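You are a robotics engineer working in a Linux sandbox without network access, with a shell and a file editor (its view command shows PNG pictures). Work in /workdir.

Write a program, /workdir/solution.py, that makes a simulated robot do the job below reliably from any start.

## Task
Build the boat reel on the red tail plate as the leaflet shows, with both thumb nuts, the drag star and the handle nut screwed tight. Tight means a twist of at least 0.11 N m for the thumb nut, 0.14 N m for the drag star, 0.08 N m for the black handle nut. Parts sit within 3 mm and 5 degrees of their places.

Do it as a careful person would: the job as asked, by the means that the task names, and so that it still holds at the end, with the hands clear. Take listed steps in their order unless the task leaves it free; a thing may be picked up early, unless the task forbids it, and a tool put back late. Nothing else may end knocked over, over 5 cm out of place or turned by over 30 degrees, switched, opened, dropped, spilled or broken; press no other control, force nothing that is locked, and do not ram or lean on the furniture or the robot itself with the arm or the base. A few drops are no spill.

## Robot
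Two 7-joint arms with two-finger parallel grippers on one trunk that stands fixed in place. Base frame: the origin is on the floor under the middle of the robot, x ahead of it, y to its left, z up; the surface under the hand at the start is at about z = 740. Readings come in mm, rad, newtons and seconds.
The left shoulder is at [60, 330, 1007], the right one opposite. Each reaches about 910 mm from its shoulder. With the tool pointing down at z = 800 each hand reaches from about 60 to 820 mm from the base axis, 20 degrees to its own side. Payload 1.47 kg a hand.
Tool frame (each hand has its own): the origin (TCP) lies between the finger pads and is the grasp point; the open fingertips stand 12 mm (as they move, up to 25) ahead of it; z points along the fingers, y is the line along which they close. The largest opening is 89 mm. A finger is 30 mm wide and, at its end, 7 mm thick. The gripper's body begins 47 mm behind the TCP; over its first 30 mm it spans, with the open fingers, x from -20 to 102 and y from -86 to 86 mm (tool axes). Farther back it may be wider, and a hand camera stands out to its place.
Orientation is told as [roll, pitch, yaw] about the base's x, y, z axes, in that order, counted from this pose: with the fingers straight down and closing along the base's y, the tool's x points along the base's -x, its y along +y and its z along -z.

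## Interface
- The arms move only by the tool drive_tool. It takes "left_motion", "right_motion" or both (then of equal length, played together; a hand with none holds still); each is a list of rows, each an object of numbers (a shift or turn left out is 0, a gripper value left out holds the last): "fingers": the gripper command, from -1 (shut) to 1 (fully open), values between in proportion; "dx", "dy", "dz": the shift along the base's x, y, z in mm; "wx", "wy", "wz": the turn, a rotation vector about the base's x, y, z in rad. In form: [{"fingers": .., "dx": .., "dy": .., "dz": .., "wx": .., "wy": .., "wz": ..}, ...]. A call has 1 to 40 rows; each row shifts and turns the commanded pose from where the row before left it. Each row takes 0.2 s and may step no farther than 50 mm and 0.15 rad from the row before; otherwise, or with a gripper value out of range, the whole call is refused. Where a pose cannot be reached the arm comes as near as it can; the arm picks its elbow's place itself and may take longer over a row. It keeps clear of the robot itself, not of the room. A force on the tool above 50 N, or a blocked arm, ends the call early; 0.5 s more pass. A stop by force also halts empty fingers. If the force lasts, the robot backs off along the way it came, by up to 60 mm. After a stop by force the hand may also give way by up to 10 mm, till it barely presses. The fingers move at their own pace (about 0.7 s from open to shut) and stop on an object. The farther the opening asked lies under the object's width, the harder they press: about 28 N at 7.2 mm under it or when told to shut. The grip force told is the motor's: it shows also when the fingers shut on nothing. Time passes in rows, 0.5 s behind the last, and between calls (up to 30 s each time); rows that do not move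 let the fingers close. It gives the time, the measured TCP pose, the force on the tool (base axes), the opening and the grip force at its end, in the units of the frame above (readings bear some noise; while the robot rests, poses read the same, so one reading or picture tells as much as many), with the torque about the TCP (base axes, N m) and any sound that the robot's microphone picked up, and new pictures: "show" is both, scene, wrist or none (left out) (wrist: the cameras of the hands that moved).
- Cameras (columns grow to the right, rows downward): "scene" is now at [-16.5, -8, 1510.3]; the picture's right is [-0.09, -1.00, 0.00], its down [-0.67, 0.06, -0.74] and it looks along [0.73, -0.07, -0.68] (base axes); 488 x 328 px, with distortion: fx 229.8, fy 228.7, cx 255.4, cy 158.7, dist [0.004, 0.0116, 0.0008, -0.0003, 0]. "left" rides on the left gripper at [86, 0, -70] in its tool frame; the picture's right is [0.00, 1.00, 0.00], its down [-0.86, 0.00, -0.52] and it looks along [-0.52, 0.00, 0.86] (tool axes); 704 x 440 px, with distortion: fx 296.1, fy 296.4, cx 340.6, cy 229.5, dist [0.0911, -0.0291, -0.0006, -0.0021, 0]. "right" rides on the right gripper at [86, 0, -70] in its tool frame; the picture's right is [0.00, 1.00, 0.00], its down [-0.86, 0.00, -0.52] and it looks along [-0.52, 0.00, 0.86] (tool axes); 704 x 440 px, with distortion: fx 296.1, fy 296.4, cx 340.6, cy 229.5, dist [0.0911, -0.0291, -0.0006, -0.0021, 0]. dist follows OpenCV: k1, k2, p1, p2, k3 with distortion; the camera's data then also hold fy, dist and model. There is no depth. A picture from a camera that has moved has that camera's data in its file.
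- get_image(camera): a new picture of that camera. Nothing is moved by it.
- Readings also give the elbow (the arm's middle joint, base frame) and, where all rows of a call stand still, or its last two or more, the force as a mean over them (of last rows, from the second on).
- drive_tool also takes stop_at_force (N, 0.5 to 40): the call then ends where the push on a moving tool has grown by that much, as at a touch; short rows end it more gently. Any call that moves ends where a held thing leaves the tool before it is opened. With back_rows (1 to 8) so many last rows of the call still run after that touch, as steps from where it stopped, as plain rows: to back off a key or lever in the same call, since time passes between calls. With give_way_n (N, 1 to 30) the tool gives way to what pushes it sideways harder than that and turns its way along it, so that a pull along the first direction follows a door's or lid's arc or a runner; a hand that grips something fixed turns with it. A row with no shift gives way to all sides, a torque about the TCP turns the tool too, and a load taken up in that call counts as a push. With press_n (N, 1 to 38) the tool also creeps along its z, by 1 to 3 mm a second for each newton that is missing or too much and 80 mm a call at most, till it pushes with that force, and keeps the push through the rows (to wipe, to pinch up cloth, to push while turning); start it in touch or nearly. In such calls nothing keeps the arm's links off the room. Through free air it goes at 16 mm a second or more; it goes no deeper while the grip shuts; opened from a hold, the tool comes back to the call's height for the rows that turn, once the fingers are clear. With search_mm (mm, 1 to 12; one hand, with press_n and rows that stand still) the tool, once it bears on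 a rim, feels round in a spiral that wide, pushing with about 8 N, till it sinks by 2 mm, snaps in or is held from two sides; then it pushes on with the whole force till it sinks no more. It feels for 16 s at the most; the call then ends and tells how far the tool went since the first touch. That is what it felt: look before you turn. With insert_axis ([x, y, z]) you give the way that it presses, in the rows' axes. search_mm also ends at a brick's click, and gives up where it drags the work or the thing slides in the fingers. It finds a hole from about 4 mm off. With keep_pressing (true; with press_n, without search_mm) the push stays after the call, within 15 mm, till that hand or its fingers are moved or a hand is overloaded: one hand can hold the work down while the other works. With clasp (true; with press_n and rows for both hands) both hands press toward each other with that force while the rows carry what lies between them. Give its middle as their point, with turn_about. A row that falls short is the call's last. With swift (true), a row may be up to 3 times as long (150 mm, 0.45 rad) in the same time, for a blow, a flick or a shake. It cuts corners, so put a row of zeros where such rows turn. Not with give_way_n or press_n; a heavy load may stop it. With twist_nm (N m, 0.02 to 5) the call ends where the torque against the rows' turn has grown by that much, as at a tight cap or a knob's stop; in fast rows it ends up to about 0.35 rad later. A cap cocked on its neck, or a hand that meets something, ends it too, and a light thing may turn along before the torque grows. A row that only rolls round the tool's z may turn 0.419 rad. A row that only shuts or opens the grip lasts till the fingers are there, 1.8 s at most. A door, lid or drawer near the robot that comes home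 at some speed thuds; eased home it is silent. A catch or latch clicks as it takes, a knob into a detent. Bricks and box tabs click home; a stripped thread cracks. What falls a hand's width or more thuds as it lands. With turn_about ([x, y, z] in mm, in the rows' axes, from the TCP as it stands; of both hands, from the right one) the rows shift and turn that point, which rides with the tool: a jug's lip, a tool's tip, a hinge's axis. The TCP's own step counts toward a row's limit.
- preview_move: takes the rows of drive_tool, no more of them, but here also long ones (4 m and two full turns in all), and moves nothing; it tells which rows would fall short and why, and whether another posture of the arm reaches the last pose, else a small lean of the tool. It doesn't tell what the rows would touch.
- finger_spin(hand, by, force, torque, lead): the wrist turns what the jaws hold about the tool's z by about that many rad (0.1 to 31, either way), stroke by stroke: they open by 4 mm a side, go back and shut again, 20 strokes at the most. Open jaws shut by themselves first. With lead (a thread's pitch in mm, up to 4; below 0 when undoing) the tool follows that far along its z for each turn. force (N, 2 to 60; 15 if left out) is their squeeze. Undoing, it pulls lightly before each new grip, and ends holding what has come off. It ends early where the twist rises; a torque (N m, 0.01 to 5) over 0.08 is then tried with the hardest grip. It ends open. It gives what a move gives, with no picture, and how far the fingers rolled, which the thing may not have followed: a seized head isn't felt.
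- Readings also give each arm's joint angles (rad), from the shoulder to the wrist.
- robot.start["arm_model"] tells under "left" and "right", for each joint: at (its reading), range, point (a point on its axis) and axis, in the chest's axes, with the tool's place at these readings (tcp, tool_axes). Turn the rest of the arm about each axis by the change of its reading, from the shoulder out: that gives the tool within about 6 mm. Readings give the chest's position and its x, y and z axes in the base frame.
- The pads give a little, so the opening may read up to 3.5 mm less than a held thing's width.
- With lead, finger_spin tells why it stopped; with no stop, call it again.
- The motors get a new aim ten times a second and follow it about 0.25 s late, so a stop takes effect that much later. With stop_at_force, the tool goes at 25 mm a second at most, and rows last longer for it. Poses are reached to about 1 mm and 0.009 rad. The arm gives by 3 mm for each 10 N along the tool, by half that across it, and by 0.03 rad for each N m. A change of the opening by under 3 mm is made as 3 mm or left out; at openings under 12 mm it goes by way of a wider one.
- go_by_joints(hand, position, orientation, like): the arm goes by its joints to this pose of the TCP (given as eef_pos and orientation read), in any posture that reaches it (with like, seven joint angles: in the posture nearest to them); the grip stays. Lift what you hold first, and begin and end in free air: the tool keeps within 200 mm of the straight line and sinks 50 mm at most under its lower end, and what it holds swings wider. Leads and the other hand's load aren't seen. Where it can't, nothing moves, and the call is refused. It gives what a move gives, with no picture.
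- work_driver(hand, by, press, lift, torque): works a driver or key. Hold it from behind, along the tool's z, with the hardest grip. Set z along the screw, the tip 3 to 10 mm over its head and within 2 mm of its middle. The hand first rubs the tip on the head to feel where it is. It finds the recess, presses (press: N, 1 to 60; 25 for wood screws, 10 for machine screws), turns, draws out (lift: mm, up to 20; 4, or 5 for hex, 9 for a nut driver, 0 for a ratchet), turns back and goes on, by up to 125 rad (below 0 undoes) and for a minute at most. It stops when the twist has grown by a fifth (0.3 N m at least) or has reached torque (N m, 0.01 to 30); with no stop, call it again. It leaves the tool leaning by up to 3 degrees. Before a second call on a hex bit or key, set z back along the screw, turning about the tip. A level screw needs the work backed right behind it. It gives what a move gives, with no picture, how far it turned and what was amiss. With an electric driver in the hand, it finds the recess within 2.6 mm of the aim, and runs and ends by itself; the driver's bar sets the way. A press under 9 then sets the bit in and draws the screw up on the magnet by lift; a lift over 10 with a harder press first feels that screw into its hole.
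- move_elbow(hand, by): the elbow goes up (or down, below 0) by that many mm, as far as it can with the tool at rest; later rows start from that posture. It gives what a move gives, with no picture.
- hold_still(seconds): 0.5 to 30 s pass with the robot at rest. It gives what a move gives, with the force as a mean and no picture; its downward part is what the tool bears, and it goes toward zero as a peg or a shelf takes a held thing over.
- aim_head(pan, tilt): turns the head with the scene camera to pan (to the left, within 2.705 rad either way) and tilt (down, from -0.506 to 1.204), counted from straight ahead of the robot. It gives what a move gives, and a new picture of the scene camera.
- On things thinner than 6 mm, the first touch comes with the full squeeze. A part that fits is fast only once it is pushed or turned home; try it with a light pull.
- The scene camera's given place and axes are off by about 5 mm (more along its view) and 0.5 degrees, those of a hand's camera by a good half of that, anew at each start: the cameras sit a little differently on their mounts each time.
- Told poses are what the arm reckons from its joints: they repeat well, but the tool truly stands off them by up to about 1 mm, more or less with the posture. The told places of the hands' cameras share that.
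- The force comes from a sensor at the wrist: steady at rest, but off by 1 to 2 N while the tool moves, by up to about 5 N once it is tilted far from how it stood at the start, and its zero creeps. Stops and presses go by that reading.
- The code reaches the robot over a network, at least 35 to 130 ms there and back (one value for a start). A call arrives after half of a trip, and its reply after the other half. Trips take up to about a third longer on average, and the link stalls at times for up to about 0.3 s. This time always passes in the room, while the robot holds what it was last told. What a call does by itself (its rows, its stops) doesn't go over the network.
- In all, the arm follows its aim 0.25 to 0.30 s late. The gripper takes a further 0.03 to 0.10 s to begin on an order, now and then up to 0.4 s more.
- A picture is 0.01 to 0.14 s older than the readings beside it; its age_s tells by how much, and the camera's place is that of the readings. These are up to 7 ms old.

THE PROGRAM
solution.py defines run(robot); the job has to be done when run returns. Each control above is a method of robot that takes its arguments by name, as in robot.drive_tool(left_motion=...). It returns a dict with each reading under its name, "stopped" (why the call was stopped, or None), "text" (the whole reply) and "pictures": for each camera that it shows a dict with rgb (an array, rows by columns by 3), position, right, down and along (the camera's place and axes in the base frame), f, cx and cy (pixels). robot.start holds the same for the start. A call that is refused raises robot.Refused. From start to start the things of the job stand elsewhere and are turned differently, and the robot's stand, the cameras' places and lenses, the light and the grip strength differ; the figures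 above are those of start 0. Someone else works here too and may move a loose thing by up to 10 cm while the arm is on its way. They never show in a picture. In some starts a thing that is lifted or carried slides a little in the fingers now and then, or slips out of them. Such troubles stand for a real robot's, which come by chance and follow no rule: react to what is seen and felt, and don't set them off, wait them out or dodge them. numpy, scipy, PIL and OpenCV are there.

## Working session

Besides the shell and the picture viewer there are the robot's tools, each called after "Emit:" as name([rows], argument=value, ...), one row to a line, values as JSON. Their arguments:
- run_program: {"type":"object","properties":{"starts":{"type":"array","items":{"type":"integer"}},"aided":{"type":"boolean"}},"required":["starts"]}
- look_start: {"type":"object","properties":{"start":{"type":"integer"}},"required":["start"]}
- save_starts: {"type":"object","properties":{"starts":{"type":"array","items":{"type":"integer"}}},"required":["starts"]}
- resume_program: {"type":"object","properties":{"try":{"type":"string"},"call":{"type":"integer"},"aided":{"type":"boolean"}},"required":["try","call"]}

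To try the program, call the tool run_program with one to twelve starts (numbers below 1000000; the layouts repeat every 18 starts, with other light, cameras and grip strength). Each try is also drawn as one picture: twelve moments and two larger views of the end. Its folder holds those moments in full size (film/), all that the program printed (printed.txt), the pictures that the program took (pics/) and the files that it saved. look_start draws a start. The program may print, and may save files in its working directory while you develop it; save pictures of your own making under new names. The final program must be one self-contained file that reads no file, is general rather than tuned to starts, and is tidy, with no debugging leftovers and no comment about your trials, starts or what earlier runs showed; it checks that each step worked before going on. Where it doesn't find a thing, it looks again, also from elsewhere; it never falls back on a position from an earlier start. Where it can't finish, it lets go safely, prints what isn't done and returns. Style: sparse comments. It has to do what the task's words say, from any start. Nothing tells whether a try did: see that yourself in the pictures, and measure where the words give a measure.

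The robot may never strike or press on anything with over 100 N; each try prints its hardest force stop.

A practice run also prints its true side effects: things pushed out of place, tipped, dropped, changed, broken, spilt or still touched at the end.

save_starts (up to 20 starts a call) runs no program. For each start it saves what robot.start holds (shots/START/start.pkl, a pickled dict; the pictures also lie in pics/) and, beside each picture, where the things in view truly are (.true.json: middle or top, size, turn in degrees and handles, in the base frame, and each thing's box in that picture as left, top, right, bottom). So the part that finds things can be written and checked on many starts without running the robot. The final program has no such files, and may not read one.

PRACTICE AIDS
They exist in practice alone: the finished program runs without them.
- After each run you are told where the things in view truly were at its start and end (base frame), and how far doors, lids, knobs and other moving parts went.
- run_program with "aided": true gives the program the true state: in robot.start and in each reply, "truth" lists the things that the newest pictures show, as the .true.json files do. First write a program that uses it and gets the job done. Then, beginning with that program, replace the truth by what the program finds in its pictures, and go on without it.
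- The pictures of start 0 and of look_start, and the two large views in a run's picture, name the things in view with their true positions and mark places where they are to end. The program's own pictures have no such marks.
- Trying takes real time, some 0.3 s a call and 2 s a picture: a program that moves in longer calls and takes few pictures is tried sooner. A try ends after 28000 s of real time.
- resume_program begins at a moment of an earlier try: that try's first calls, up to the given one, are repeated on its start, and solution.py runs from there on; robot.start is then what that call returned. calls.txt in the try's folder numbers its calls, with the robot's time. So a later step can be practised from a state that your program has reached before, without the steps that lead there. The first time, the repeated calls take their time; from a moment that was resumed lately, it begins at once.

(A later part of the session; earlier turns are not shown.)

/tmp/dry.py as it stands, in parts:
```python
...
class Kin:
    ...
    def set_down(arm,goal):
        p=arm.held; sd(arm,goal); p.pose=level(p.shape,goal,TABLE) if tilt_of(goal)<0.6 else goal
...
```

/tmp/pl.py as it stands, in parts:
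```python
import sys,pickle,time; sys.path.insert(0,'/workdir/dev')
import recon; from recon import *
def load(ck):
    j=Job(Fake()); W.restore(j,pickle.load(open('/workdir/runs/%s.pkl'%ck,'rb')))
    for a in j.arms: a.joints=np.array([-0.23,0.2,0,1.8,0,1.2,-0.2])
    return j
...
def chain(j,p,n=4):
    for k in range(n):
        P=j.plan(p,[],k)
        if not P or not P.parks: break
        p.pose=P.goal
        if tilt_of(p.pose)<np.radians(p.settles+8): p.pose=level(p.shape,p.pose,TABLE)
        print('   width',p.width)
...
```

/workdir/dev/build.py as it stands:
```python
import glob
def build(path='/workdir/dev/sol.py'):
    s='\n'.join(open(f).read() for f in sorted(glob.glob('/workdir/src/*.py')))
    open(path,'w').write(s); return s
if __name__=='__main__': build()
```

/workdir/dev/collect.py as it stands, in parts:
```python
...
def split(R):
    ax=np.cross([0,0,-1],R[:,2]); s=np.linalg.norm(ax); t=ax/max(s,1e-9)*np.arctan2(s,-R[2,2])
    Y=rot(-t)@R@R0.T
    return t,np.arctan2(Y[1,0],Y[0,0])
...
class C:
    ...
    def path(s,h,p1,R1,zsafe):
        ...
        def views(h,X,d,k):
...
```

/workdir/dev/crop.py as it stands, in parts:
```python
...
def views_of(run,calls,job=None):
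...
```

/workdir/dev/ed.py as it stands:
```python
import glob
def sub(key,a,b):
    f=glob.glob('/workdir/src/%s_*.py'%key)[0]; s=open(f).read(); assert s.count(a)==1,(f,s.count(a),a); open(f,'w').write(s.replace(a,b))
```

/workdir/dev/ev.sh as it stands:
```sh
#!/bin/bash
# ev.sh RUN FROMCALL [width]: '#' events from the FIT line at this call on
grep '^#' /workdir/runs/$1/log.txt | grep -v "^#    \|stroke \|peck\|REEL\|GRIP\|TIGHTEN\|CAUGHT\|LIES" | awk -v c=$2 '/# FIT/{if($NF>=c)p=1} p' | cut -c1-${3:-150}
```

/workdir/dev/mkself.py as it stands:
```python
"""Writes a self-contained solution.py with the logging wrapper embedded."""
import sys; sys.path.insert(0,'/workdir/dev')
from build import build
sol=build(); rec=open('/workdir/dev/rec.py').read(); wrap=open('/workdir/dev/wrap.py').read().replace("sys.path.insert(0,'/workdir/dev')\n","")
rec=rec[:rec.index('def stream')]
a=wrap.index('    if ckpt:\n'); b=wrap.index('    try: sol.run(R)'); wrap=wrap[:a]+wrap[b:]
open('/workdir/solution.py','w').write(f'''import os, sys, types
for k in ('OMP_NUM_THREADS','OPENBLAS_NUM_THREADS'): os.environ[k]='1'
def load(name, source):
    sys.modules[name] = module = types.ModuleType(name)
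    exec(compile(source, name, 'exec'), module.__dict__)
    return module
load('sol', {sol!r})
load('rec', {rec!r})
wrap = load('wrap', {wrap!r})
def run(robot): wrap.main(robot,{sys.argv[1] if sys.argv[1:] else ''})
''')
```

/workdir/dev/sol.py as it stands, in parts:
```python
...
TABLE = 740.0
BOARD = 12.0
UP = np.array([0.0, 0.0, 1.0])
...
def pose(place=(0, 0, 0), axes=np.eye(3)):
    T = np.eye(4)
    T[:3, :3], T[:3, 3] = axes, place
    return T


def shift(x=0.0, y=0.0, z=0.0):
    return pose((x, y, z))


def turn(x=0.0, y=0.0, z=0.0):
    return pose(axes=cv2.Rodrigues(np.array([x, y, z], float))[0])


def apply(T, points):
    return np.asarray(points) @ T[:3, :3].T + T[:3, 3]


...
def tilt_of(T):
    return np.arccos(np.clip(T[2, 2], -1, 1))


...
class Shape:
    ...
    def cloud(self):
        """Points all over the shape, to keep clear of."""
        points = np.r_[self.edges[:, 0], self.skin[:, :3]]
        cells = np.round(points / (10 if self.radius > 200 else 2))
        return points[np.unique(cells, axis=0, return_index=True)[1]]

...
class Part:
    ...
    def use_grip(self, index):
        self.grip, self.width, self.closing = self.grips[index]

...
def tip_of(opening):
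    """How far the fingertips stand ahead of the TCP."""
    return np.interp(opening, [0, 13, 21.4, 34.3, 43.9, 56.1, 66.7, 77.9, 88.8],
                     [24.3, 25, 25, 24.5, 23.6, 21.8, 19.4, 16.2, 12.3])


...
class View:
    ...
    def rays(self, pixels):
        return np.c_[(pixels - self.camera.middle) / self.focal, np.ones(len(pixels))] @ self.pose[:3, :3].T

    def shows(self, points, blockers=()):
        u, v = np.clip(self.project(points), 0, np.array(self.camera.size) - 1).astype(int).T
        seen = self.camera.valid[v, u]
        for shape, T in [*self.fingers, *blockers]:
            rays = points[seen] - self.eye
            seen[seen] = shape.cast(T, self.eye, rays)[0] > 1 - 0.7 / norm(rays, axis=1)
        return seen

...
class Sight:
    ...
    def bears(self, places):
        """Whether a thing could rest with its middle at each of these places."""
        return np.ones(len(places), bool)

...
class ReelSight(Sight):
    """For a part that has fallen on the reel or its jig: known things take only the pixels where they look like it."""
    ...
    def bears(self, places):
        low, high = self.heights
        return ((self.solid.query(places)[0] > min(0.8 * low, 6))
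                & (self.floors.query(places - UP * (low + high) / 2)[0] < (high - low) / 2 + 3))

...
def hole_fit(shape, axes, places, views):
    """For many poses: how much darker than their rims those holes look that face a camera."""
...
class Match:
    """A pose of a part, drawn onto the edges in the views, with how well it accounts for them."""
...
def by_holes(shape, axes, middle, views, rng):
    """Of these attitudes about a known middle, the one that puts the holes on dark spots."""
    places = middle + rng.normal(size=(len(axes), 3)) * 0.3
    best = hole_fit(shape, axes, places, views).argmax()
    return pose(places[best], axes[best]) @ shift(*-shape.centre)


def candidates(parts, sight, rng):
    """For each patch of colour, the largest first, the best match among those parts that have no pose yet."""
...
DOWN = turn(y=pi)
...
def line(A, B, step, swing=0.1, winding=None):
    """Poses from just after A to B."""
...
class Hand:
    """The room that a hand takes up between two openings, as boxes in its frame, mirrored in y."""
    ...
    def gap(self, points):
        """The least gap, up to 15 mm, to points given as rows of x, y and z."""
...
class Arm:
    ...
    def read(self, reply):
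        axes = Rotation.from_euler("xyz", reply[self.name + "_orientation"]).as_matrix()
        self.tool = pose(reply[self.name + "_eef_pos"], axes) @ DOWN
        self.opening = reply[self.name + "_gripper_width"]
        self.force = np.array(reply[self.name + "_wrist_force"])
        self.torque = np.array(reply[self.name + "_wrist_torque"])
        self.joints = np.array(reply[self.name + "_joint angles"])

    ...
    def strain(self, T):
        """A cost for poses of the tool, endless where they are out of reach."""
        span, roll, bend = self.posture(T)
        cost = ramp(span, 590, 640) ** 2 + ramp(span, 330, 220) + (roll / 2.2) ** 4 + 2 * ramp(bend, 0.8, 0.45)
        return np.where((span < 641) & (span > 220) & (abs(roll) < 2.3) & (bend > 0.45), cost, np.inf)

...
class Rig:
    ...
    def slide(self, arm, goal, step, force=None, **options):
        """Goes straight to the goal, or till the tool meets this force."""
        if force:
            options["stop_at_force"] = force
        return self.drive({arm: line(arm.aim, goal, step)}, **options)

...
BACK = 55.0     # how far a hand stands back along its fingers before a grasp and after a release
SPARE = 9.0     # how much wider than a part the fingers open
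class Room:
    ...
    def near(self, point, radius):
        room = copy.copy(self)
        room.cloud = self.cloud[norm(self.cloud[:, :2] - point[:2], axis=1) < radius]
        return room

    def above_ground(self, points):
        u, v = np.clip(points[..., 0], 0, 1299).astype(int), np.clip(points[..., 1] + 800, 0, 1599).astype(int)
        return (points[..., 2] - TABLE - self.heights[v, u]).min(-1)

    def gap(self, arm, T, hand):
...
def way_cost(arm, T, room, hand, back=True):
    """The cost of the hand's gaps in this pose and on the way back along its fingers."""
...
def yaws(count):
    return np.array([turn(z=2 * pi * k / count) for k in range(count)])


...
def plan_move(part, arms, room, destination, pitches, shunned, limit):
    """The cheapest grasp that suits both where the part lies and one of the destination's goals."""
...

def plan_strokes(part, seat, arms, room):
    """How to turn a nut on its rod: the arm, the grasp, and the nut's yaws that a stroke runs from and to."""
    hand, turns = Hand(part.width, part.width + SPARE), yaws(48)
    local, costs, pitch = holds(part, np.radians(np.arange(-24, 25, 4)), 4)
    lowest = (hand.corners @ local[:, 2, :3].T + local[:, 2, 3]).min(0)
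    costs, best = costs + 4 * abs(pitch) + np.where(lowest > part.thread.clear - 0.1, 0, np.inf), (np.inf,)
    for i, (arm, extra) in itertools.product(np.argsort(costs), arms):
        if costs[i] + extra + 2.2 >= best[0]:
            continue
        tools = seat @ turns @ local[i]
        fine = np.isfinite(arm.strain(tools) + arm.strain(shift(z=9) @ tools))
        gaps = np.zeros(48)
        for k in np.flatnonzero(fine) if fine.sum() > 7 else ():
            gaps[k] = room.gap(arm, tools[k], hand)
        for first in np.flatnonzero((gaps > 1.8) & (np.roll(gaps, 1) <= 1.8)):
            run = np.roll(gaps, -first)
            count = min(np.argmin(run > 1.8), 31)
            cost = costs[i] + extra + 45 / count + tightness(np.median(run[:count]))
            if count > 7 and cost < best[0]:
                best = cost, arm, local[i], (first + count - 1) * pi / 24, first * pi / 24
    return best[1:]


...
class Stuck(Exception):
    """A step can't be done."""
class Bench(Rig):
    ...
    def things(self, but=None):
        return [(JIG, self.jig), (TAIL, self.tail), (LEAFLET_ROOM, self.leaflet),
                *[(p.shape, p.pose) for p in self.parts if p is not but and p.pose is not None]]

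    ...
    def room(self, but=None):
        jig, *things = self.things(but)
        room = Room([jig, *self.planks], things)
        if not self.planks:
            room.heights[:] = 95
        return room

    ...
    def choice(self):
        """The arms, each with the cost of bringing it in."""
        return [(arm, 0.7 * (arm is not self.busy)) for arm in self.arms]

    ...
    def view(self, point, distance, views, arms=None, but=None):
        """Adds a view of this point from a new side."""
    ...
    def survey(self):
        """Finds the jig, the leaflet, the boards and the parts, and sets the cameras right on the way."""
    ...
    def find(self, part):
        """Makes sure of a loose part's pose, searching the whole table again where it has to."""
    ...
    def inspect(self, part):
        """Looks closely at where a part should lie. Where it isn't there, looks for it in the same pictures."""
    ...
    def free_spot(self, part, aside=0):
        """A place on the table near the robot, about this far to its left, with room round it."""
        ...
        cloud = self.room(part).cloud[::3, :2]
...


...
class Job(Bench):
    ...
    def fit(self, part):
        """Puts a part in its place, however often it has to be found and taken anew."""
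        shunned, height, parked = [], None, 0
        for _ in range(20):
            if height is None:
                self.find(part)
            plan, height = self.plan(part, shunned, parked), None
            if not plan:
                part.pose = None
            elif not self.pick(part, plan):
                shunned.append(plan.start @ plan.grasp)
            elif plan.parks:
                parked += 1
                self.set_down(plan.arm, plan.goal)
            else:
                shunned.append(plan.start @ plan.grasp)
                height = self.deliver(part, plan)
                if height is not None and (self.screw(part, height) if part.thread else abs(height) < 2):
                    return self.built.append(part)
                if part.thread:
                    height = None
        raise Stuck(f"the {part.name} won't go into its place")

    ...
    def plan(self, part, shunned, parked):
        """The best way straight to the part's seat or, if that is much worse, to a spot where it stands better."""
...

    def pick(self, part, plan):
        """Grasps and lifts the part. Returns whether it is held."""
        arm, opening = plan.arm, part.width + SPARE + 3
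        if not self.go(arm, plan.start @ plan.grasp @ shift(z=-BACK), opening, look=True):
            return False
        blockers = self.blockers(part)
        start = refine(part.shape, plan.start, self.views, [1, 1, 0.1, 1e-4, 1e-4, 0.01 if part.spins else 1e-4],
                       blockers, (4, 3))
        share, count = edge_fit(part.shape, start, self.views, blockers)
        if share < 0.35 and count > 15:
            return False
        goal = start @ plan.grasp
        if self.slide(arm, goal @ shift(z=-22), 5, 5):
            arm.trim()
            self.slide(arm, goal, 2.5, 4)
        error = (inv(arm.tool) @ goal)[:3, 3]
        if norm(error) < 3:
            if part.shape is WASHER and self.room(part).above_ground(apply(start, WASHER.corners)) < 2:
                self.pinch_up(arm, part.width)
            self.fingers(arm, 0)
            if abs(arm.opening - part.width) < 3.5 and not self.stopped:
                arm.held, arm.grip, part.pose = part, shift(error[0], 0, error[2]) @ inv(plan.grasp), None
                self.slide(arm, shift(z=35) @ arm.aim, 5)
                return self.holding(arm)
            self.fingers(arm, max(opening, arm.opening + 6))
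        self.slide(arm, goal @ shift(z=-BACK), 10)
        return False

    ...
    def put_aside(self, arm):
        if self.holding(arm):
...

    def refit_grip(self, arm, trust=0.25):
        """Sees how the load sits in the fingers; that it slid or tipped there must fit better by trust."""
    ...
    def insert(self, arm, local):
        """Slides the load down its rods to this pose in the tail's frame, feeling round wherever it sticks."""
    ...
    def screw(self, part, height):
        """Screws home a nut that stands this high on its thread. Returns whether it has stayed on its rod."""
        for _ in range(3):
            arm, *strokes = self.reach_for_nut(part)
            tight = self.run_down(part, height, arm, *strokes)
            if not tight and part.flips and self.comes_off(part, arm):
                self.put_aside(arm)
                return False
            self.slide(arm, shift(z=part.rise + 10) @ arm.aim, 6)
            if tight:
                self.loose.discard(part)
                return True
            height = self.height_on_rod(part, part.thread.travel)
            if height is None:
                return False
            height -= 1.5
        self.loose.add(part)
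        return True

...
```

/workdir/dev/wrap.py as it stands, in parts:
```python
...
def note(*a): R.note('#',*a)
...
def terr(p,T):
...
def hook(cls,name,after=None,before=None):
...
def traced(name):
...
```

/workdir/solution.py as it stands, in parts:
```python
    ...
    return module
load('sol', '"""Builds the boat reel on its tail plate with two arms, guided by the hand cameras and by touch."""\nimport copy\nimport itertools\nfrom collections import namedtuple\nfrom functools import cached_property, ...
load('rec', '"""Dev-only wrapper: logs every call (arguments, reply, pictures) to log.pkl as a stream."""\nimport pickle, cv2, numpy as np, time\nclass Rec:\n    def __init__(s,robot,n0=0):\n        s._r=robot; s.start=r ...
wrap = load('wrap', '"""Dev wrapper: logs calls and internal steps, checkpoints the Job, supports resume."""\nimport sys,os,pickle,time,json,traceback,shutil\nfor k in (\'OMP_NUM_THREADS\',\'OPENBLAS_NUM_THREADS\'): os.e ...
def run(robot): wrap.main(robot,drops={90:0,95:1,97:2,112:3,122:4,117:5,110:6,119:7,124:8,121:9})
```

```bash
cd /workdir; cat > /tmp/d.py <<'E'
import sys,pickle,time; sys.path.insert(0,'/tmp'); sys.path.insert(0,'/workdir/dev')
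from pl import *
from crop import views_of
def standing(part,things,views,rng,n=8):
    shape=part.shape
    floors=np.concatenate([apply(T,s.skin[(s.skin[:,5]>0.9)&(s.skin[:,7]==part.colour),:3]) for s,T in things])
    solid=KDTree(np.concatenate([apply(T,s.cloud) for s,T in things]))
    places=np.repeat(floors,8,0)+rng.uniform(-1.5,1.5,(8*len(floors),3))*[1,1,0]+shape.centre[2]*UP
    places=places[solid.query(places)[0]>min(0.8*np.ptp(shape.corners,axis=0).min()/2,6)]
    score=hole_fit(shape,np.tile(np.eye(3),(len(places),1,1)),places,views)
    out=[]; shown=[(v,v.camera.valid) for v in views]
    for _ in range(n):
        k=score.argmax(); m=Match(part,shift(*places[k]-shape.centre),shown,things,(3,))
        out.append((score[k]/len(views),m)); score[norm(places-places[k],axis=1)<5]=-9
    return len(places),out
for run,ck,sets,true in(('030_start90','ck249',[range(250,256),range(253,259),range(154,161)],(685,82,820)),('030_start117','ck491',[range(492,498),range(496,501),range(382,387)],(691,-22,820))):
    j=load(run+'/'+ck); p=j.parts[5]
    for calls in sets:
        vs=views_of(run,calls,j); t=time.time()
        n,out=standing(p,j.things(p),vs,j.rng,5); print(run,len(vs),'views',n,'%.1fs'%(time.time()-t))
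        for s,m in out: print('   %.2f'%s,m.middle-true,'e%.2f n%.0f fill%.2f holes%.2f merit%.1f'%(m.edges,m.seen,m.fill,m.holes,m.merit))
E
python3 /tmp/d.py; python3 dev/crop.py d1 25 030_start90:250-257:685,82,820 030_start117:492-500:691,-22,820
```

```text
030_start90 4 views 10342 0.6s
   0.35 [-1.4  0.3  1.1] e0.67 n122 fill1.28 holes1.19 merit7.4
   0.07 [  3.6 -57.9  66.1] e0.17 n86 fill0.60 holes0.27 merit1.6
   0.05 [-132.2  -95.4  -62. ] e0.26 n101 fill0.18 holes0.21 merit1.1
   0.05 [-136.4  -76.7  -62. ] e0.31 n110 fill-0.13 holes-0.60 merit0.4
   0.01 [-16.7 -11.    1.1] e0.22 n125 fill0.88 holes0.05 merit2.0
030_start90 5 views 10370 0.5s
   0.23 [-1.1  0.7  1.3] e0.66 n133 fill1.07 holes1.09 merit6.6
   0.08 [-135.3  -97.7  -62. ] e0.28 n57 fill-0.09 holes-0.40 merit0.3
   0.05 [  3.9 -58.2  67. ] e0.25 n93 fill0.19 holes0.15 merit1.1
   0.04 [-115.6  -93.   -62. ] e0.36 n70 fill-0.00 holes-0.60 merit0.4
   0.01 [-133.  -107.7  -62. ] e0.28 n51 fill-0.32 holes-0.33 merit0.3
030_start90 4 views 10359 0.4s
   0.35 [-0.9 -0.4  1.4] e0.64 n134 fill1.28 holes1.87 merit7.2
   0.11 [-136.9  -94.5  -62. ] e0.32 n56 fill0.32 holes-0.35 merit1.7
   0.06 [-134.9  -74.7  -62. ] e0.40 n81 fill0.03 holes-0.56 merit0.6
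   0.01 [-10.6  -3.3   1.3] e0.40 n131 fill0.79 holes-0.20 merit3.5
   0.01 [  5.7 -53.3  66.3] e0.18 n73 fill0.86 holes-0.02 merit2.0
030_start117 3 views 10362 0.3s
   0.37 [ 0.3 -1.5 -0.8] e0.62 n95 fill1.19 holes1.12 merit6.0
   0.04 [-20.8  -5.6  -0.8] e0.27 n86 fill0.75 holes0.09 merit2.1
   0.03 [10.8 -5.2 -1.1] e0.36 n100 fill0.89 holes-0.12 merit3.0
   0.01 [15.3 -7.1 -0.4] e0.26 n99 fill0.85 holes0.05 merit2.1
   0.00 [ -0.5 -49.8  63.5] e0.09 n22 fill-0.11 holes0.00 merit0.1
030_start117 4 views 10358 0.3s
   0.22 [ 0.3 -0.4 -0.8] e0.59 n127 fill1.03 holes0.89 merit5.9
   0.03 [  1.7 -49.7  64.1] e0.20 n64 fill0.05 holes-0.01 merit0.5
   0.00 [ -2.  -87.1 -53.1] e0.33 n140 fill-0.14 holes0.00 merit0.4
   -0.02 [ 101.  -374.2  -49.8] e0.15 n19 fill-0.87 holes-0.07 merit0.2
   -0.02 [  97.  -382.8  -50.7] e0.13 n18 fill-0.87 holes-0.07 merit0.2
030_start117 4 views 10378 0.4s
   0.32 [ 0.1 -0.4 -1.1] e0.65 n132 fill1.20 holes1.24 merit7.0
   0.15 [ 11.3 -74.8  -1.9] e0.35 n50 fill0.85 holes0.20 merit2.9
   0.11 [ 34.3 -60.5  -0.6] e0.26 n72 fill0.71 holes0.37 merit2.0
   0.05 [ -1.  -72.9  -1.2] e0.23 n60 fill0.69 holes-0.18 merit1.7
   0.02 [  9.9 -25.6  -1.5] e0.30 n111 fill0.74 holes-0.11 merit2.5
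```

View /workdir/v/d1.png

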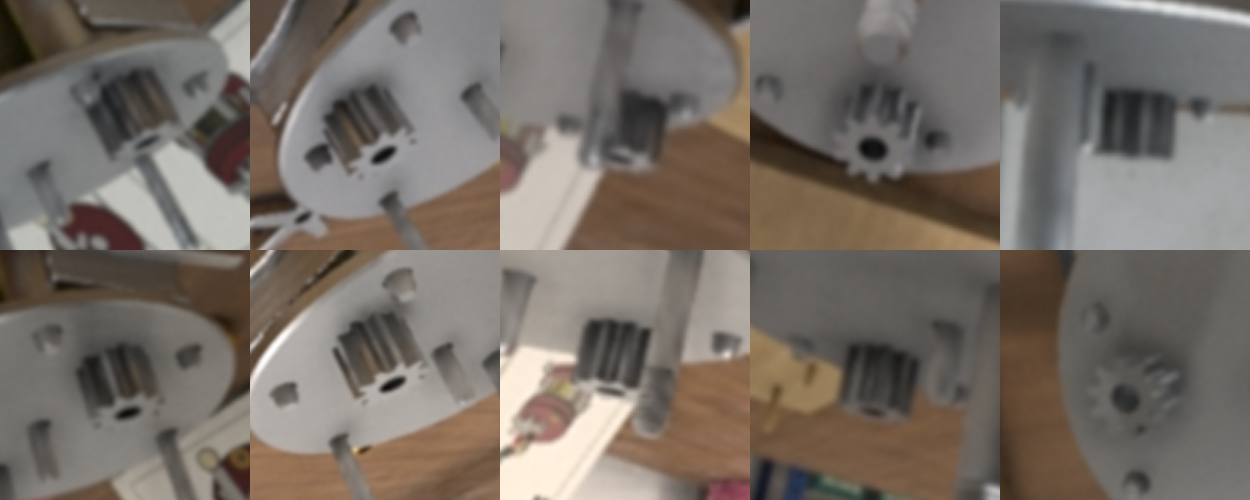

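```bash
cd /workdir; cat > /tmp/e3.py <<'E'
import sys; sys.path.insert(0,'/workdir/dev')
from ed import sub
sub('d','''        return view.eye + rays * ((TABLE + rng.uniform(4, self.top + 24, (count, 1)) - view.eye[2]) / rays[:, 2:])
''','''        return view.eye + rays * ((TABLE + rng.uniform(4, self.top + 24, (count, 1)) - view.eye[2]) / rays[:, 2:])

    def standing(self, part, rng):
        """Matches of a part that stands on something of its own colour, where only its hole and edges show it."""
        return []
''')
sub('d','''        return places[view.shows(places, self.things)][:count]
''','''        return places[view.shows(places, self.things)][:count]

    def standing(self, part, rng):
        if part.spins:
            return []
        places = np.repeat(self.floors.data, 8, 0) + part.shape.centre
        places[:, :2] += rng.uniform(-1.5, 1.5, (len(places), 2))
        places = places[self.bears(places)]
        T = by_holes(part.shape, np.tile(np.eye(3), (len(places), 1, 1)), places, self.views, rng)
        match = Match(part, T, [(view, view.camera.valid) for view in self.views], self.things, (3,))
        return [match] if match.sound and match.edges > 0.52 and match.holes > 0.5 else []
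''')
sub('d','"""Of these attitudes about a known middle, the one that puts the holes on dark spots."""','"""Of these attitudes about one middle or many, the pose that puts the holes on dark spots."""')
sub('g','''            found = list(candidates([part], ReelSight(views, self.area, self.things(), part), self.rng))
''','''            sight = ReelSight(views, self.area, self.things(), part)
            found = sight.standing(part, self.rng) or list(candidates([part], sight, self.rng))
''')
sub('g','''            best = next((match for match in found if match.sound), None)
''','''            best = next((match for match in sight.standing(part, self.rng) + found if match.sound), None)
''')
E
python3 /tmp/e3.py; python3 dev/build.py; cat > /tmp/d2.py <<'E'
import sys,pickle,time; sys.path.insert(0,'/tmp'); sys.path.insert(0,'/workdir/dev')
from pl import *
from crop import views_of
for run,ck,sets,true in(('030_start90','ck249',[range(250,254),range(253,259),range(154,161),range(157,160)],(685,82,820)),('030_start117','ck491',[range(492,498),range(496,501),range(382,387)],(691,-22,820))):
    j=load(run+'/'+ck); p=j.parts[5]
    for calls in sets:
        vs=views_of(run,calls,j); t=time.time()
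        print(run,len(vs),[(m.middle-true,round(m.edges,2),round(m.holes,2)) for m in ReelSight(vs,j.area,j.things(p),p).standing(p,j.rng)],'%.1fs'%(time.time()-t),[(q.name,m.middle) for q in j.parts[6:] for m in ReelSight(vs,j.area,j.things(q)+[(p.shape,shift(true[0],true[1],814))],q).standing(q,j.rng)])
    p.pose=shift(true[0],true[1],814); chain(j,p)
E
python3 /tmp/d2.py | cut -c1-200
cat > dev/exp.py <<'E'

T0=time.time()
def guard(j,*a,**k):
    if time.time()-T0>LIMIT*60: raise Stuck('dev time')
hook(Job,'find',before=guard); hook(Job,'screw',before=guard)
hook(Job,'comes_off',lambda r,b,t,j,p,a:note('COMES OFF',r))
def rested(p,spot,room,angle,test,arm,start,grasp,limit):
    hand,shape=Hand(p.width,p.width+SPARE),p.shape; pivot=apply(grasp,(0,1,0))-grasp[:3,3]; best=limit,None
    for sign in(1,-1):
        T=turn(*sign*np.radians(angle)*pivot)
        if (T@grasp)[2,2]>-0.45 or not test(T): continue
        T=shift(*-apply(T,shape.centre)[:2],-apply(T,shape.corners)[:,2].min())@T
        drop=max(0,1.5-apply(T@grasp,hand.corners)[:,2].min()); goals=shift(*spot[:2],TABLE+drop)@yaws(16)@T
        costs=(drop/3)**2+arm.strain(goals@grasp)+arm.strain(shift(z=60)@goals@grasp)
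        for i in np.argsort(costs)[:5] if drop<9 else ():
            if costs[i]<best[0] and way_cost(arm,goals[i]@grasp,room,hand)<np.inf: best=costs[i],goals[i]
    return best
def lay(j,p,angle,aside,test=lambda T:True,grip=0):
    for _ in range(4):
        j.find(p); p.use_grip(grip); spot=j.free_spot(p,aside); room=j.room(p)
        P=plan_move(p,j.choice(),room,partial(rested,p,spot,room.near(spot,330),angle,test),np.radians(np.arange(-180,180,6)),[],35)
        note('LAY',p.name,P and P.cost)
        if P and j.pick(p,P): j.set_down(P.arm,P.goal); p.use_grip(0); return
def right(j,p):
    for k in range(7):
        j.find(p); P=j.plan(p,[],k)
        if P and not P.parks and tilt_of(p.pose)<0.5: return note('RIGHTED',p.name,k,terr(p,p.pose))
        if P and j.pick(p,P): j.set_down(P.arm,P.goal) if P.parks else j.put_aside(P.arm)
def flip(j,p):
    j.find(p); p.tracked=True; p.pose=p.pose@p.flip; right(j,p); p.tracked=False
def washers(pinches):
    def go(j):
        p=j.parts[7]; lay(j,p,0,100)
        for k,x in enumerate(pinches):
            sol.PINCH=x; note('PINCH',x); lay(j,p,0,(-220,220)[k%2])
    return go
def crank(j):
    p=j.parts[13]
    for aside,s in((100,1),(-150,-1)):
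        lay(j,p,85,aside,lambda T:s*T[2,1]>0.9,1); right(j,p)
    P=j.plan(p,[],1); j.pick(p,P); j.refit_grip(P.arm); j.put_aside(P.arm)
def foot(j):
    p=j.parts[1]; lay(j,p,90,100,lambda T:T[2,1]>0.9); j.fit(p)
def nuts(j):
    for _ in range(3): flip(j,j.parts[10])
def stars(j):
    for _ in range(3): flip(j,j.parts[12])
def takeoff(j):
    p=next(p for p in j.parts[10:12] if tilt_of(p.pose)>1); q=j.parts[11]; p.pose,q.pose=q.pose,p.pose; p=q
    j.find(p); P=j.plan(p,[],0); p.pose=P.start@p.flip; p.tracked=True; right(j,p); p.tracked=False
    for i in(1,2,3,4,9): j.fit(j.parts[i])
    p.thread=p.thread._replace(turns=-1.5); g=Job.comes_off
    def once(j,p,a): p.thread=p.thread._replace(turns=6); return g(j,p,a)
    Job.comes_off=once; j.fit(p)
def pinion(j):
    for i in(1,2,3,4): j.fit(j.parts[i])
    p=j.parts[5]; j.find(p); P=j.plan(p,[],0); j.pick(p,P); j.set_down(P.arm,shift(-3,22,1)@P.goal); p.pose=shift(z=-65)@p.pose
    j.fit(p)
SCEN={132:washers([3.5]*5),134:washers([5,5,2.5,2.5,2.5]),136:crank,129:foot,138:nuts,142:stars,135:takeoff,141:pinion}
LIMIT=40
def scenario(j):
    n=int(os.getcwd().split('start')[-1].split('/')[0] or 0); j.survey(); SCEN[n](j)
Job.build=scenario; traced('build')
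E
cat > dev/mkexp.py <<'E'
import re
s=open('/workdir/dev/mkself.py').read().replace("open('/workdir/solution.py','w')","wrap+=open('/workdir/dev/exp.py').read()\nopen('/workdir/solution.py','w')")
exec(s)
E
python3 dev/mkexp.py ""; python3 -c "
import solution; print('ok')"; cat /tmp/dry.py | head -50
```

```text
ok
# dry run of screw() on a kinematic fake robot
import sys; sys.path.insert(0,'/workdir/dev')
from scene import *
import sol
class Kin:
    start=Fake.start; Refused=ValueError
    def __init__(s): s.T={}; s.w={'left':89,'right':89}; s.turned=0; s.seat=0; s.k=0; s.slip=1; s.t=0; s.n=0
    def reply(s,stopped=None,show='none'):
        r=dict(s.start); r['stopped']=stopped; r['pictures']={h:s.start['pictures'][h] for h in s.moved} if show=='wrist' else {}
        for h,T in s.T.items():
            a=next(a for a in s.job.arms if a.name==h)
            r[h+'_eef_pos']=T[:3,3]; r[h+'_orientation']=Rotation.from_matrix((T@DOWN)[:3,:3]).as_euler('xyz'); r[h+'_gripper_width']=s.w[h]; r[h+'_joint angles']=[0,0,0,0,0,1,a.side*a.posture(T)[1]]; r[h+'_wrist_torque']=[0,0,min(s.slip,max(0.02,(s.turned-s.seat)*s.k))*(s.w[h]<=s.width)]
        return r
    def drive_tool(s,show,**k):
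        s.moved=[h for h in s.T if h+'_motion' in k]; s.n+=1; s.t+=0.6
        for h in s.moved:
            assert 1<=len(k[h+'_motion'])<=40
            for row in k[h+'_motion']:
                d=np.array([row[c] for c in('dx','dy','dz')]); w=np.array([row[c] for c in('wx','wy','wz')]); m=3 if k.get('swift') else 1; s.t+=0.2
                assert norm(d)<=50*m and norm(w)<=0.15*m,(d,w,k.keys())
                if 'fingers' in row: s.w[h]=max(44.4*(row['fingers']+1),s.width); s.t+=0.5
                T=s.T[h]; s.T[h]=pose(T[:3,3]+d,(turn(*w)@T)[:3,:3])
                if s.k and s.w[h]<=s.width and s.job.arms[h=='right'].held is None:
                    s.turned-=w[2]
                    if 'twist_nm' in k and (s.turned-s.seat)*s.k>k['twist_nm']: s.turned+=w[2]; return s.reply('twist',show)
        return s.reply(None,show)
    def go_by_joints(s,hand,**k): s.T[hand]=next(a for a in s.job.arms if a.name==hand).home; return s.reply()
for run in ('007_start1','007_start9'):
    j=job_of(run); K=j.robot=Kin(); K.job=j; K.T={a.name:a.home for a in j.arms}
    j.refit_reel=lambda *a:None; j.refit_grip=lambda *a:None; j.find=lambda p:None; j.height_on_rod=lambda p,h:(setattr(p,'pose',j.tail@p.seat),0)[1]
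    sol.refine=lambda s,T,*a,**k:T; sol.edge_fit=lambda *a:(1,99)
    if '9' in run: j.parts[3].pose=shift(719,38,740); j.parts[-1].pose=shift(578,-330,740)
    sd=j.set_down
    def set_down(arm,goal):
        p=arm.held; sd(arm,goal); p.pose=level(p.shape,goal,TABLE) if tilt_of(goal)<0.6 else goal
    j.set_down=set_down
    ps=sol.plan_strokes
    def pl(*a,ps=ps):
        r=ps(*a); print('   strokes',r[0].name,(a[1]@r[1])[:3,3].round(1),np.degrees(r[2]-r[3]).round()); return r
    if '1' in run[-1]: sol.plan_strokes=pl
    b=j.bites; j.bites=lambda a,w,o:b(a,w,True)
    for p in j.parts:
        K.width=p.width; t=K.t; c=time.time(); n=K.n
        if p.thread: K.turned=1.6; K.seat=2*pi*(6.95 if 'handle' in p.name else 5.92); K.k,K.slip={'t':(0.32,0.15),'d':(0.55,9),'h':(9,0.2)}[p.name[0]]
        j.fit(p); print(p.name,'robot %.0f s, %d calls, cpu %.0f'%(K.t-t,K.n-n,time.time()-c), '%.3f'%((K.turned-K.seat)*K.k) if p.thread else '')
    Y=[0.6,0.2,0]
    def cy(c): y=Y.pop(0); c.pose=j.tail@c.seat@turn(z=y); K.turned=K.seat; print('crank',y); return y
    j.crank_yaw=cy; j.square_crank(); print(Y)
    j.finish()
Traceback (most recent call last):
  File "/tmp/d2.py", line 8, in <module>
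    print(run,len(vs),[(m.middle-true,round(m.edges,2),round(m.holes,2)) for m in ReelSight(vs,j.area,j.things(p),p).standing(p,j.rng)],'%.1fs'%(time.time()-t),[(q.name,m.middle) for q in j.parts[6:] for m in ReelSight(vs,j.area,j.things(q)+[(p.shape,shift(true[0],true[1],814))],q).standing(q,j.rng)])
                                                                                  ~~~~~~~~~~~~~~~~~~~~~~~~~~~~~~~~~~~~~~~~~~~^^^^^^^^^
  File "/workdir/dev/sol.py", line 635, in standing
    T = by_holes(part.shape, np.tile(np.eye(3), (len(places), 1, 1)), places, self.views, rng)
  File "/workdir/dev/sol.py", line 789, in by_holes
    best = hole_fit(shape, axes, places, views).argmax()
           ~~~~~~~~^^^^^^^^^^^^^^^^^^^^^^^^^^^^
  File "/workdir/dev/sol.py", line 681, in hole_fit
    light = np.log(sample(view.rgb, view.project(spots)).mean(2) + 6)
                   ~~~~~~^^^^^^^^^^^^^^^^^^^^^^^^^^^^^^^
  File "/workdir/dev/sol.py", line 431, in sample
    return cv2.remap(image, pixels.astype(np.float32), None, cv2.INTER_LINEAR, borderMode=cv2.BORDER_REPLICATE)
           ~~~~~~~~~^^^^^^^^^^^^^^^^^^^^^^^^^^^^^^^^^^^^^^^^^^^^^^^^^^^^^^^^^^^^^^^^^^^^^^^^^^^^^^^^^^^^^^^^^^^
cv2.error: OpenCV(4.12.0) /io/opencv/modules/imgproc/src/imgwarp.cpp:1713: error: (-215:Assertion failed) dst.cols < SHRT_MAX && dst.rows < SHRT_MAX && src.cols < SHRT_MAX && src.rows < SHRT_MAX in function 'remap'
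```

```bash
cd /workdir; python3 - <<'E'
import sys; sys.path.insert(0,'/workdir/dev')
from ed import sub
sub('d','places = np.repeat(self.floors.data, 8, 0) + part.shape.centre','places = rng.choice(self.floors.data, 32000) + part.shape.centre')
E
python3 dev/build.py; python3 /tmp/d2.py | cut -c1-200
```

```text
030_start90 2 [(array([-0.9,  0.2,  1. ]), np.float64(0.65), np.float64(0.75))] 0.9s []
030_start90 5 [(array([-1.1,  0.5,  1.4]), np.float64(0.67), np.float64(1.09))] 1.3s []
030_start90 4 [(array([-0.9, -0.3,  1.4]), np.float64(0.64), np.float64(1.84))] 1.2s []
030_start90 2 [(array([-1. , -0.7,  1.3]), np.float64(0.67), np.float64(0.64))] 0.7s []
# PLAN 3s pinion left  c2.6 [680 83 845 ln5 sp575 ro0.1] [685 53 847 ln5 sp596 ro-0.7] goal z816 t0 tipz 6.0
030_start117 3 [(array([-0.2, -1.9, -0.9]), np.float64(0.65), np.float64(1.12))] 0.9s []
030_start117 4 [(array([ 0.1, -1.1, -0.6]), np.float64(0.6), np.float64(0.88))] 1.1s []
030_start117 4 [(array([ 0.1, -0.4, -1.1]), np.float64(0.64), np.float64(1.24))] 1.3s []
# PLAN 3s pinion right  c2.6 [690 -24 844 ln5 sp616 ro0.9] [690 -52 843 ln5 sp609 ro1.2] goal z813 t0 tipz 5.0
```

```bash
cd /workdir; cat > /tmp/e4.py <<'E'
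import sys; sys.path.insert(0,'/workdir/dev')
from ed import sub
sub('f','''def plan_strokes(part, seat, arms, room):
''','''def plan_nudge(part, spot, arms, room):
    """How shut fingers push a part toward the open and toward this spot: the arm, its first pose and its last."""
    hand, best = Hand(0, 0), (np.inf,)
    corners, middle = apply(part.pose, part.shape.corners), apply(part.pose, part.shape.centre)
    low, high = corners[:, 2].min(), corners[:, 2].max()
    walls = KDTree(room.cloud[room.cloud[:, 2] > low + 3, :2])
    for heading, far in itertools.product(yaws(36), (25, 60)):
        way = heading[:3, 0]
        track = np.r_[middle[:2], low + 3] + np.linspace(10, far, 6)[:, None] * way
        if room.above_ground(track) < 0:
            continue
        gaps = np.minimum(walls.query(track[:, :2])[0], 40)
        worth = 0.2 * gaps.min() + 0.05 * gaps[-1] - 0.03 * norm(track[-1] - spot)
        back = ((middle - corners) @ way).max() + 18
        for (arm, extra), T, height in itertools.product(arms, yaws(4), np.linspace(low + 1.5, high - 3, 3)):
            tool = shift(*middle[:2], max(height, low + 1.5) + tip_of(0)) @ heading @ T @ DOWN
            first, last = shift(*-back * way) @ tool, shift(*(far + 3 - back) * way) @ tool
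            cost = extra + max(arm.strain(first), arm.strain(last)) + 0.1 * (height - low) - worth
            if (cost < best[0] and way_cost(arm, first, room, hand) < np.inf
                    and all(room.gap(arm, P, hand) > 1 for P in line(first, last, 8))):
                best = cost, arm, first, last
    return best[1:]


def plan_strokes(part, seat, arms, room):
''')
sub('h','shunned, height, parked = [], None, 0','shunned, height, parked, blocked = [], None, 0, 0')
sub('h','''            if not plan:
                part.pose = None
''','''            if not plan:
                blocked += 1
                if blocked % 3 == 1 or not self.nudge(part):
                    part.pose = None
''')
sub('h','''    def pick(self, part, plan):
''','''    def nudge(self, part):
        """Pushes a part that no grasp gets at a little way. Returns whether a hand could get beside it."""
        push = plan_nudge(part, self.free_spot(part), self.choice(), self.room(part).near(part.pose[:3, 3], 400))
        if not push or not self.go(push[0], push[1] @ shift(z=-BACK), 0):
            return False
        arm, first, last = push
        if self.slide(arm, first, 4, 4):
            self.slide(arm, last, 3, 4)
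            part.pose = shift(*(arm.tool - first)[:3, 3]) @ part.pose
        self.slide(arm, shift(z=BACK) @ arm.aim, 10)
        return True

    def pick(self, part, plan):
''')
E
python3 /tmp/e4.py; python3 dev/build.py; ls runs/030_start97/ck*; dev/ev.sh 030_start97 0 150 | grep -A12 "DROP spacer"; dev/ev.sh 030_start117 0 150 | grep -A22 "DROP pillar"
```

```text
runs/030_start97/ck153.pkl
runs/030_start97/ck191.pkl
runs/030_start97/ck205.pkl
runs/030_start97/ck25.pkl
runs/030_start97/ck254.pkl
runs/030_start97/ck268.pkl
runs/030_start97/ck503.pkl
runs/030_start97/ck53.pkl
runs/030_start97/ck67.pkl
runs/030_start97/ck81.pkl
# INDUCED DROP spacer 60 mm before
# GO FAILED [639 -122 917 ln0 sp562 ro-0.1] 0.14 0.38 0.17 1.74 -0.08 1.03 0.14
# INSERT False h49.7
# INSPECT 3s spacer True [606.8 -181.6 753.5] t31 y89 TRUE d[0.2 -7.4 -4.5] t105 y38 z733
# PLAN 1s spacer right  c2.2 [606 -180 781 ln1 sp491 ro-1.6] [637 -110 859 ln30 sp575 ro1.2] goal z824 t0 tipz 13.0
# PICK False
# INSPECT 1s spacer True [611.3 -188.0 748.8] t104 y-25 TRUE d[0.7 0.0 0.2] t105 y67 z731
# PLAN NONE
# INSPECT 2s spacer True [611.7 -188.2 748.9] t103 y135 TRUE d[0.3 0.2 0.1] t105 y67 z731
# PLAN NONE
# INSPECT 1s spacer True [611.9 -188.5 749.6] t105 y-156 TRUE d[0.1 0.5 -0.6] t105 y67 z731
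# PLAN NONE
# INSPECT 1s spacer True [611.4 -188.0 749.2] t106 y-35 TRUE d[0.6 -0.0 -0.2] t105 y67 z731
# INDUCED DROP pillar 45 mm before
# GO FAILED [642 -51 892 ln10 sp597 ro0.7] 0.50 0.77 0.04 1.20 -0.09 1.01 0.33
# INSERT False h78.2
# INSPECT 6s pillar False None
# INSPECT 4s pillar True [694.4 -29.5 813.2] t85 y-143 TRUE d[-0.4 -1.5 0.8] t90 y127 z806
# PLAN NONE
# INSPECT 5s pillar True [694.3 -31.4 813.0] t89 y83 TRUE d[-0.3 0.4 1.0] t90 y127 z806
# PLAN NONE
# INSPECT 5s pillar False None
# INSPECT 7s pillar False None
# INSPECT 5s pillar False None
# INSPECT 4s pillar True [693.0 -26.1 812.5] t79 y-92 TRUE d[1.0 -4.9 1.5] t90 y127 z806
# PLAN NONE
# INSPECT 4s pillar True [693.1 -31.8 814.3] t86 y-155 TRUE d[0.9 0.8 -0.3] t90 y127 z806
# PLAN NONE
# INSPECT 4s pillar True [693.7 -32.0 813.4] t90 y-142 TRUE d[0.3 1.0 0.6] t90 y127 z806
# PLAN 18s pillar right PARK c22.2 [680 -14 836 ln48 sp613 ro-1.8] [429 9 769 ln48 sp410 ro-2.2] goal z747 t90 tipz 18.0
# PICK True
# INSPECT 1s pillar True [449.1 0.6 744.8] t90 y68 TRUE d[0.9 0.4 1.2] t90 y158 z738
# PLAN 14s pillar left PARK c14.3 [462 -4 767 ln0 sp447 ro0.3] [460 -10 768 ln0 sp449 ro-0.1] goal z746 t90 tipz 8.0
# PICK True
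# INSPECT 1s pillar True [450.2 0.4 744.9] t90 y45 TRUE d[-0.2 0.6 1.1] t90 y135 z738
# PLAN 12s pillar right PARK c14.0 [448 3 767 ln0 sp435 ro1.6] [453 3 768 ln0 sp439 ro0.1] goal z746 t90 tipz 25.5
```

```bash
cd /workdir; dev/ev.sh 030_start117 0 150 | grep -A22 "PARK c14.0" | head -24; dev/ev.sh 030_start97 0 150 | grep -A32 "DROP pillar" | grep "pillar"; dev/ev.sh 030_start119 0 150 | grep -A32 "DROP pinion" | grep "pinion";  dev/ev.sh 030_start124 0 150 | grep -A12 "DROP pillar" | grep "pillar"; dev/ev.sh 030_start122 0 150 | grep -A32 "DROP foot" | grep "foot"
```

```text
# PLAN 12s pillar right PARK c14.0 [448 3 767 ln0 sp435 ro1.6] [453 3 768 ln0 sp439 ro0.1] goal z746 t90 tipz 25.5
# PICK True
# INSPECT 1s pillar True [450.8 -0.6 746.1] t90 y-45 TRUE d[0.2 0.6 -0.1] t90 y45 z738
# PLAN 3s pillar left  c5.8 [466 14 771 ln30 sp475 ro1.0] [626 -57 808 ln60 sp527 ro2.0] goal z765 t0 tipz 30.5
# PICK True
# INSERT True h2.3
# HEIGHT 0.6923120000715244 [649.8 -50.5 787.3] t0 y-164 TRUE d[0.2 0.5 0.7] t180 y-8 z766
# FIT bridge plate call 358
# INSPECT 1s bridge plate True [756.4 268.8 793.4] t0 y-0 TRUE d[-0.4 1.2 0.6] t0 y0 z760
# PLAN 2s bridge plate left  c0.2 [756 246 793 ln15 sp578 ro-0.8] [689 -73 844 ln15 sp613 ro-0.2] goal z809 t0 tipz 11.0
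# PICK True
# INSERT True h-0.8
# HEIGHT 0.017351235619230465 [689.7 -50.2 844.3] t0 y1 TRUE d[0.3 0.2 0.7] t0 y0 z810
# FIT pinion call 371
# INSPECT 1s pinion True [706.1 426.9 746.0] t0 y-35 TRUE d[-0.1 0.1 0.0] t0 y44 z740
# PLAN 1s pinion left  c2.2 [702 425 770 ln10 sp534 ro0.4] [688 -46 843 ln10 sp630 ro-0.8] goal z813 t0 tipz 5.0
# PICK True
# INDUCED DROP pinion 28 mm before
# GO FAILED [689 -46 866 ln10 sp633 ro-0.8] 0.33 0.92 0.32 0.87 -0.15 1.25 -0.65
# INSERT False h77.6
# INSPECT 4s pinion True [709.1 -14.3 758.2] t80 y-5 TRUE d[-18.1 -7.7 61.8] t0 y-70 z814
# PLAN NONE
# Traceback (most recent call last):
# INDUCED DROP pillar 35 mm before
# INSPECT 4s pillar True [626.9 -72.7 758.9] t87 y-130 TRUE d[52.1 -27.3 29.1] t0 y-80 z766
# INSPECT 1s pillar True [291.3 294.0 746.3] t90 y127 TRUE d[0.7 -1.0 -0.3] t90 y-142 z738
# PLAN 1s pillar left  c5.9 [305 305 770 ln35 sp299 ro0.3] [577 -106 805 ln55 sp531 ro1.9] goal z765 t0 tipz 25.5
# INSPECT 1s pillar True [505.7 11.1 745.1] t89 y-139 TRUE d[0.3 -0.1 0.9] t90 y132 z739
# PLAN 4s pillar right  c8.4 [520 -4 770 ln29 sp518 ro2.1] [579 -87 815 ln60 sp442 ro0.9] goal z772 t0 tipz 30.5
# INSPECT 1s pillar True [512.0 1.6 745.5] t89 y39 TRUE d[1.0 -0.6 0.5] t90 y131 z739
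# PLAN 3s pillar right  c8.9 [503 12 770 ln31 sp496 ro1.1] [579 -87 801 ln60 sp445 ro-2.2] goal z765 t0 tipz 23.0
# INDUCED DROP pinion 47 mm before
# INSPECT 5s pinion False None
# INSPECT 1s pinion True [825.7 223.7 746.0] t0 y69 TRUE d[-0.7 -0.7 1.0] t90 y-24 z738
# PLAN 2s pinion left  c3.9 [822 230 771 ln40 sp614 ro-1.4] [590 -42 845 ln40 sp507 ro-1.6] goal z814 t0 tipz 12.0
# INSPECT 1s pinion True [451.8 -2.7 747.5] t90 y104 TRUE d[-0.8 -0.3 -0.5] t90 y15 z738
# PLAN 9s pinion right PARK c8.0 [467 1 769 ln12 sp496 ro-0.4] [440 4 773 ln48 sp411 ro-2.2] goal z743 t30 tipz 17.0
# INSPECT 1s pinion True [450.9 -0.8 746.0] t0 y-167 TRUE d[-0.9 -0.2 1.0] t90 y18 z737
# PLAN 1s pinion right  c0.2 [451 -1 768 ln0 sp435 ro0.6] [591 -49 842 ln0 sp531 ro1.1] goal z814 t0 tipz 3.0
# INSPECT 1s pinion True [453.3 -6.8 746.0] t0 y110 TRUE d[-1.3 -1.2 1.0] t90 y18 z739
# PLAN 1s pinion right  c0.2 [453 -7 768 ln0 sp433 ro1.2] [591 -49 842 ln0 sp531 ro1.1] goal z814 t0 tipz 3.0
# INSPECT 1s pinion True [443.5 -4.7 746.8] t88 y32 TRUE d[-0.5 -0.3 0.2] t90 y-59 z739
# PLAN 8s pinion right PARK c8.1 [437 6 769 ln10 sp440 ro1.2] [439 5 771 ln48 sp411 ro-2.2] goal z743 t30 tipz 14.0
# INSPECT 1s pinion True [446.4 3.4 746.0] t0 y146 TRUE d[-1.4 -0.4 -0.0] t0 y77 z740
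# PLAN 1s pinion right  c0.3 [446 3 768 ln0 sp434 ro-1.1] [592 -49 842 ln0 sp532 ro1.1] goal z814 t0 tipz 3.0
# INDUCED DROP pillar 157 mm before
# INSPECT 1s pillar True [578.8 241.8 757.3] t90 y166 TRUE d[1.2 0.2 0.7] t90 y75 z750
# PLAN 17s pillar left  c15.1 [582 255 782 ln30 sp486 ro-2.2] [634 125 836 ln60 sp564 ro1.0] goal z800 t0 tipz 23.0
# FIT pillar call 103
# INSPECT 1s pillar True [473.0 208.1 761.8] t0 y54 TRUE d[1.0 -0.1 0.2] t0 y-127 z740
# PLAN 5s pillar left  c0.5 [469 213 785 ln5 sp368 ro-0.6] [543 101 811 ln5 sp482 ro0.4] goal z765 t0 tipz 20.5
# INDUCED DROP foot 73 mm before
# INSPECT 2s foot True [593.6 43.7 755.4] t88 y-11 TRUE d[0.4 -0.7 0.6] t87 y0 z746
# PLAN 4s foot left PARK c5.4 [595 49 776 ln58 sp524 ro-2.2] [435 -15 769 ln30 sp567 ro-0.0] goal z741 t0 tipz 8.0
# INSPECT 2s foot True [396.6 19.9 752.2] t83 y-139 TRUE d[0.4 1.1 -4.2] t90 y-136 z740
# PLAN 3s foot right  c9.7 [413 -3 774 ln33 sp407 ro-0.9] [590 -30 847 ln50 sp482 ro1.9] goal z794 t0 tipz 38.0
# INSPECT 1s foot True [392.3 37.4 748.6] t89 y-118 TRUE d[0.7 -0.4 -0.6] t90 y-117 z740
# PLAN 3s foot right  c12.8 [414 26 769 ln29 sp477 ro2.3] [590 -32 848 ln60 sp481 ro-1.1] goal z801 t0 tipz 35.5
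```

```bash
cd /workdir; python3 - <<'E'
import sys; sys.path.insert(0,'/workdir/dev')
from ed import sub
sub('d','''        self.part, self.pose, self.middle = part, T, apply(T, shape.centre)
''','''        sunk = min(max(h - apply(T, shape.corners)[:, 2].min(), 0) % 1e3 for h in (TABLE,))
        self.part, self.pose, self.middle = part, T, apply(T, shape.centre)
''')
sub('d','''        sunk = min(max(h - apply(T, shape.corners)[:, 2].min(), 0) % 1e3 for h in (TABLE,))
        self.part, self.pose, self.middle = part, T, apply(T, shape.centre)
''','''        depths = TABLE + np.array([0, BOARD]) - apply(T, shape.corners)[:, 2].min()
        sunk = max([0, *depths[depths < 2.5]])
        self.part, self.pose, self.middle = part, shift(z=sunk) @ T, apply(T, shape.centre)
''')
E
python3 dev/build.py; cat > /tmp/n.py <<'E'
import sys,pickle,time; sys.path.insert(0,'/tmp'); sys.path.insert(0,'/workdir/dev')
from pl import *
def show(j,p):
    for k in range(4):
        if j.plan(p,[],0): break
        t=time.time(); r=plan_nudge(p,j.free_spot(p),j.choice(),j.room(p).near(p.pose[:3,3],400))
        print('nudge %.1fs'%(time.time()-t),r and (r[0].name,r[1][:3,3],r[2][:3,3]))
        if not r: break
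        d=(r[2]-r[1])[:3,3]; p.pose=shift(*d*(1-3/norm(d)))@p.pose
j=load('030_start97/ck503'); p=j.parts[8]; print(j.jig[:3,3],[apply(T,s.prisms[0].corners)[:4,:2] for s,T in j.planks])
p.pose=lay(p,turn(y=np.radians(105)),(611.5,-188),0)
from crop import views_of
import re
log=open('/workdir/runs/030_start97/log.txt').read().split('\n')
i=[k for k,l in enumerate(log) if 'INSPECT 1s spacer True [611.3' in l][0]; c=int(log[i-1].split()[0]); vs=views_of('030_start97',range(c-4,c+1),j)[-3:]
j.view=lambda pt,d,views,**k:views.append(vs[len(views)%len(vs)]); j.inspect(p); print(p.pose[:3,2])
show(j,p)
p=j.parts[7]; j.parts[8].pose=None; j.built.remove(p); p.pose=shift(611,-186,740); show(j,p)
j=load('030_start117/ck93'); p=j.parts[3]; p.pose=shift(694,-31,812)@turn(z=0.6)@turn(y=pi/2)@shift(z=-22); show(j,p)
E
python3 /tmp/n.py | cut -c1-200
```

```text
[639.2 -99.4 739.5] [array([[557.1,  10.3],
       [756.4,  26.8],
       [734.2, 295.9],
       [534.8, 279.4]]), array([[ 568. , -471.6],
       [ 767.9, -466.2],
       [ 760.6, -196.3],
       [ 560.7, -201.7]])]
# INSPECT 0s spacer True [611.2 -188.0 749.7] t104 y-6
[-0.2 -0.9 -0.2]
# PLAN NONE
nudge 0.2s ('right', array([ 641.5, -193.4,  785.2]), array([ 579.5, -182.4,  785.2]))
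# PLAN NONE
nudge 0.4s ('right', array([ 579.5, -187.6,  775.5]), array([ 520.3, -166. ,  775.5]))
# PLAN 2s spacer right  c9.8 [491 -176 769 ln49 sp359 ro2.3] [633 -145 852 ln55 sp466 ro-1.1] goal z827 t0 tipz 10.5
# PLAN NONE
nudge 0.2s ()
# PLAN NONE
nudge 0.5s ('right', array([654.5, -31.1, 839.2]), array([682.5, -31.1, 839.2]))
# PLAN 3s pillar left  c3.9 [740 -3 823 ln52 sp637 ro0.4] [635 -55 821 ln60 sp529 ro2.0] goal z765 t0 tipz 43.0
```

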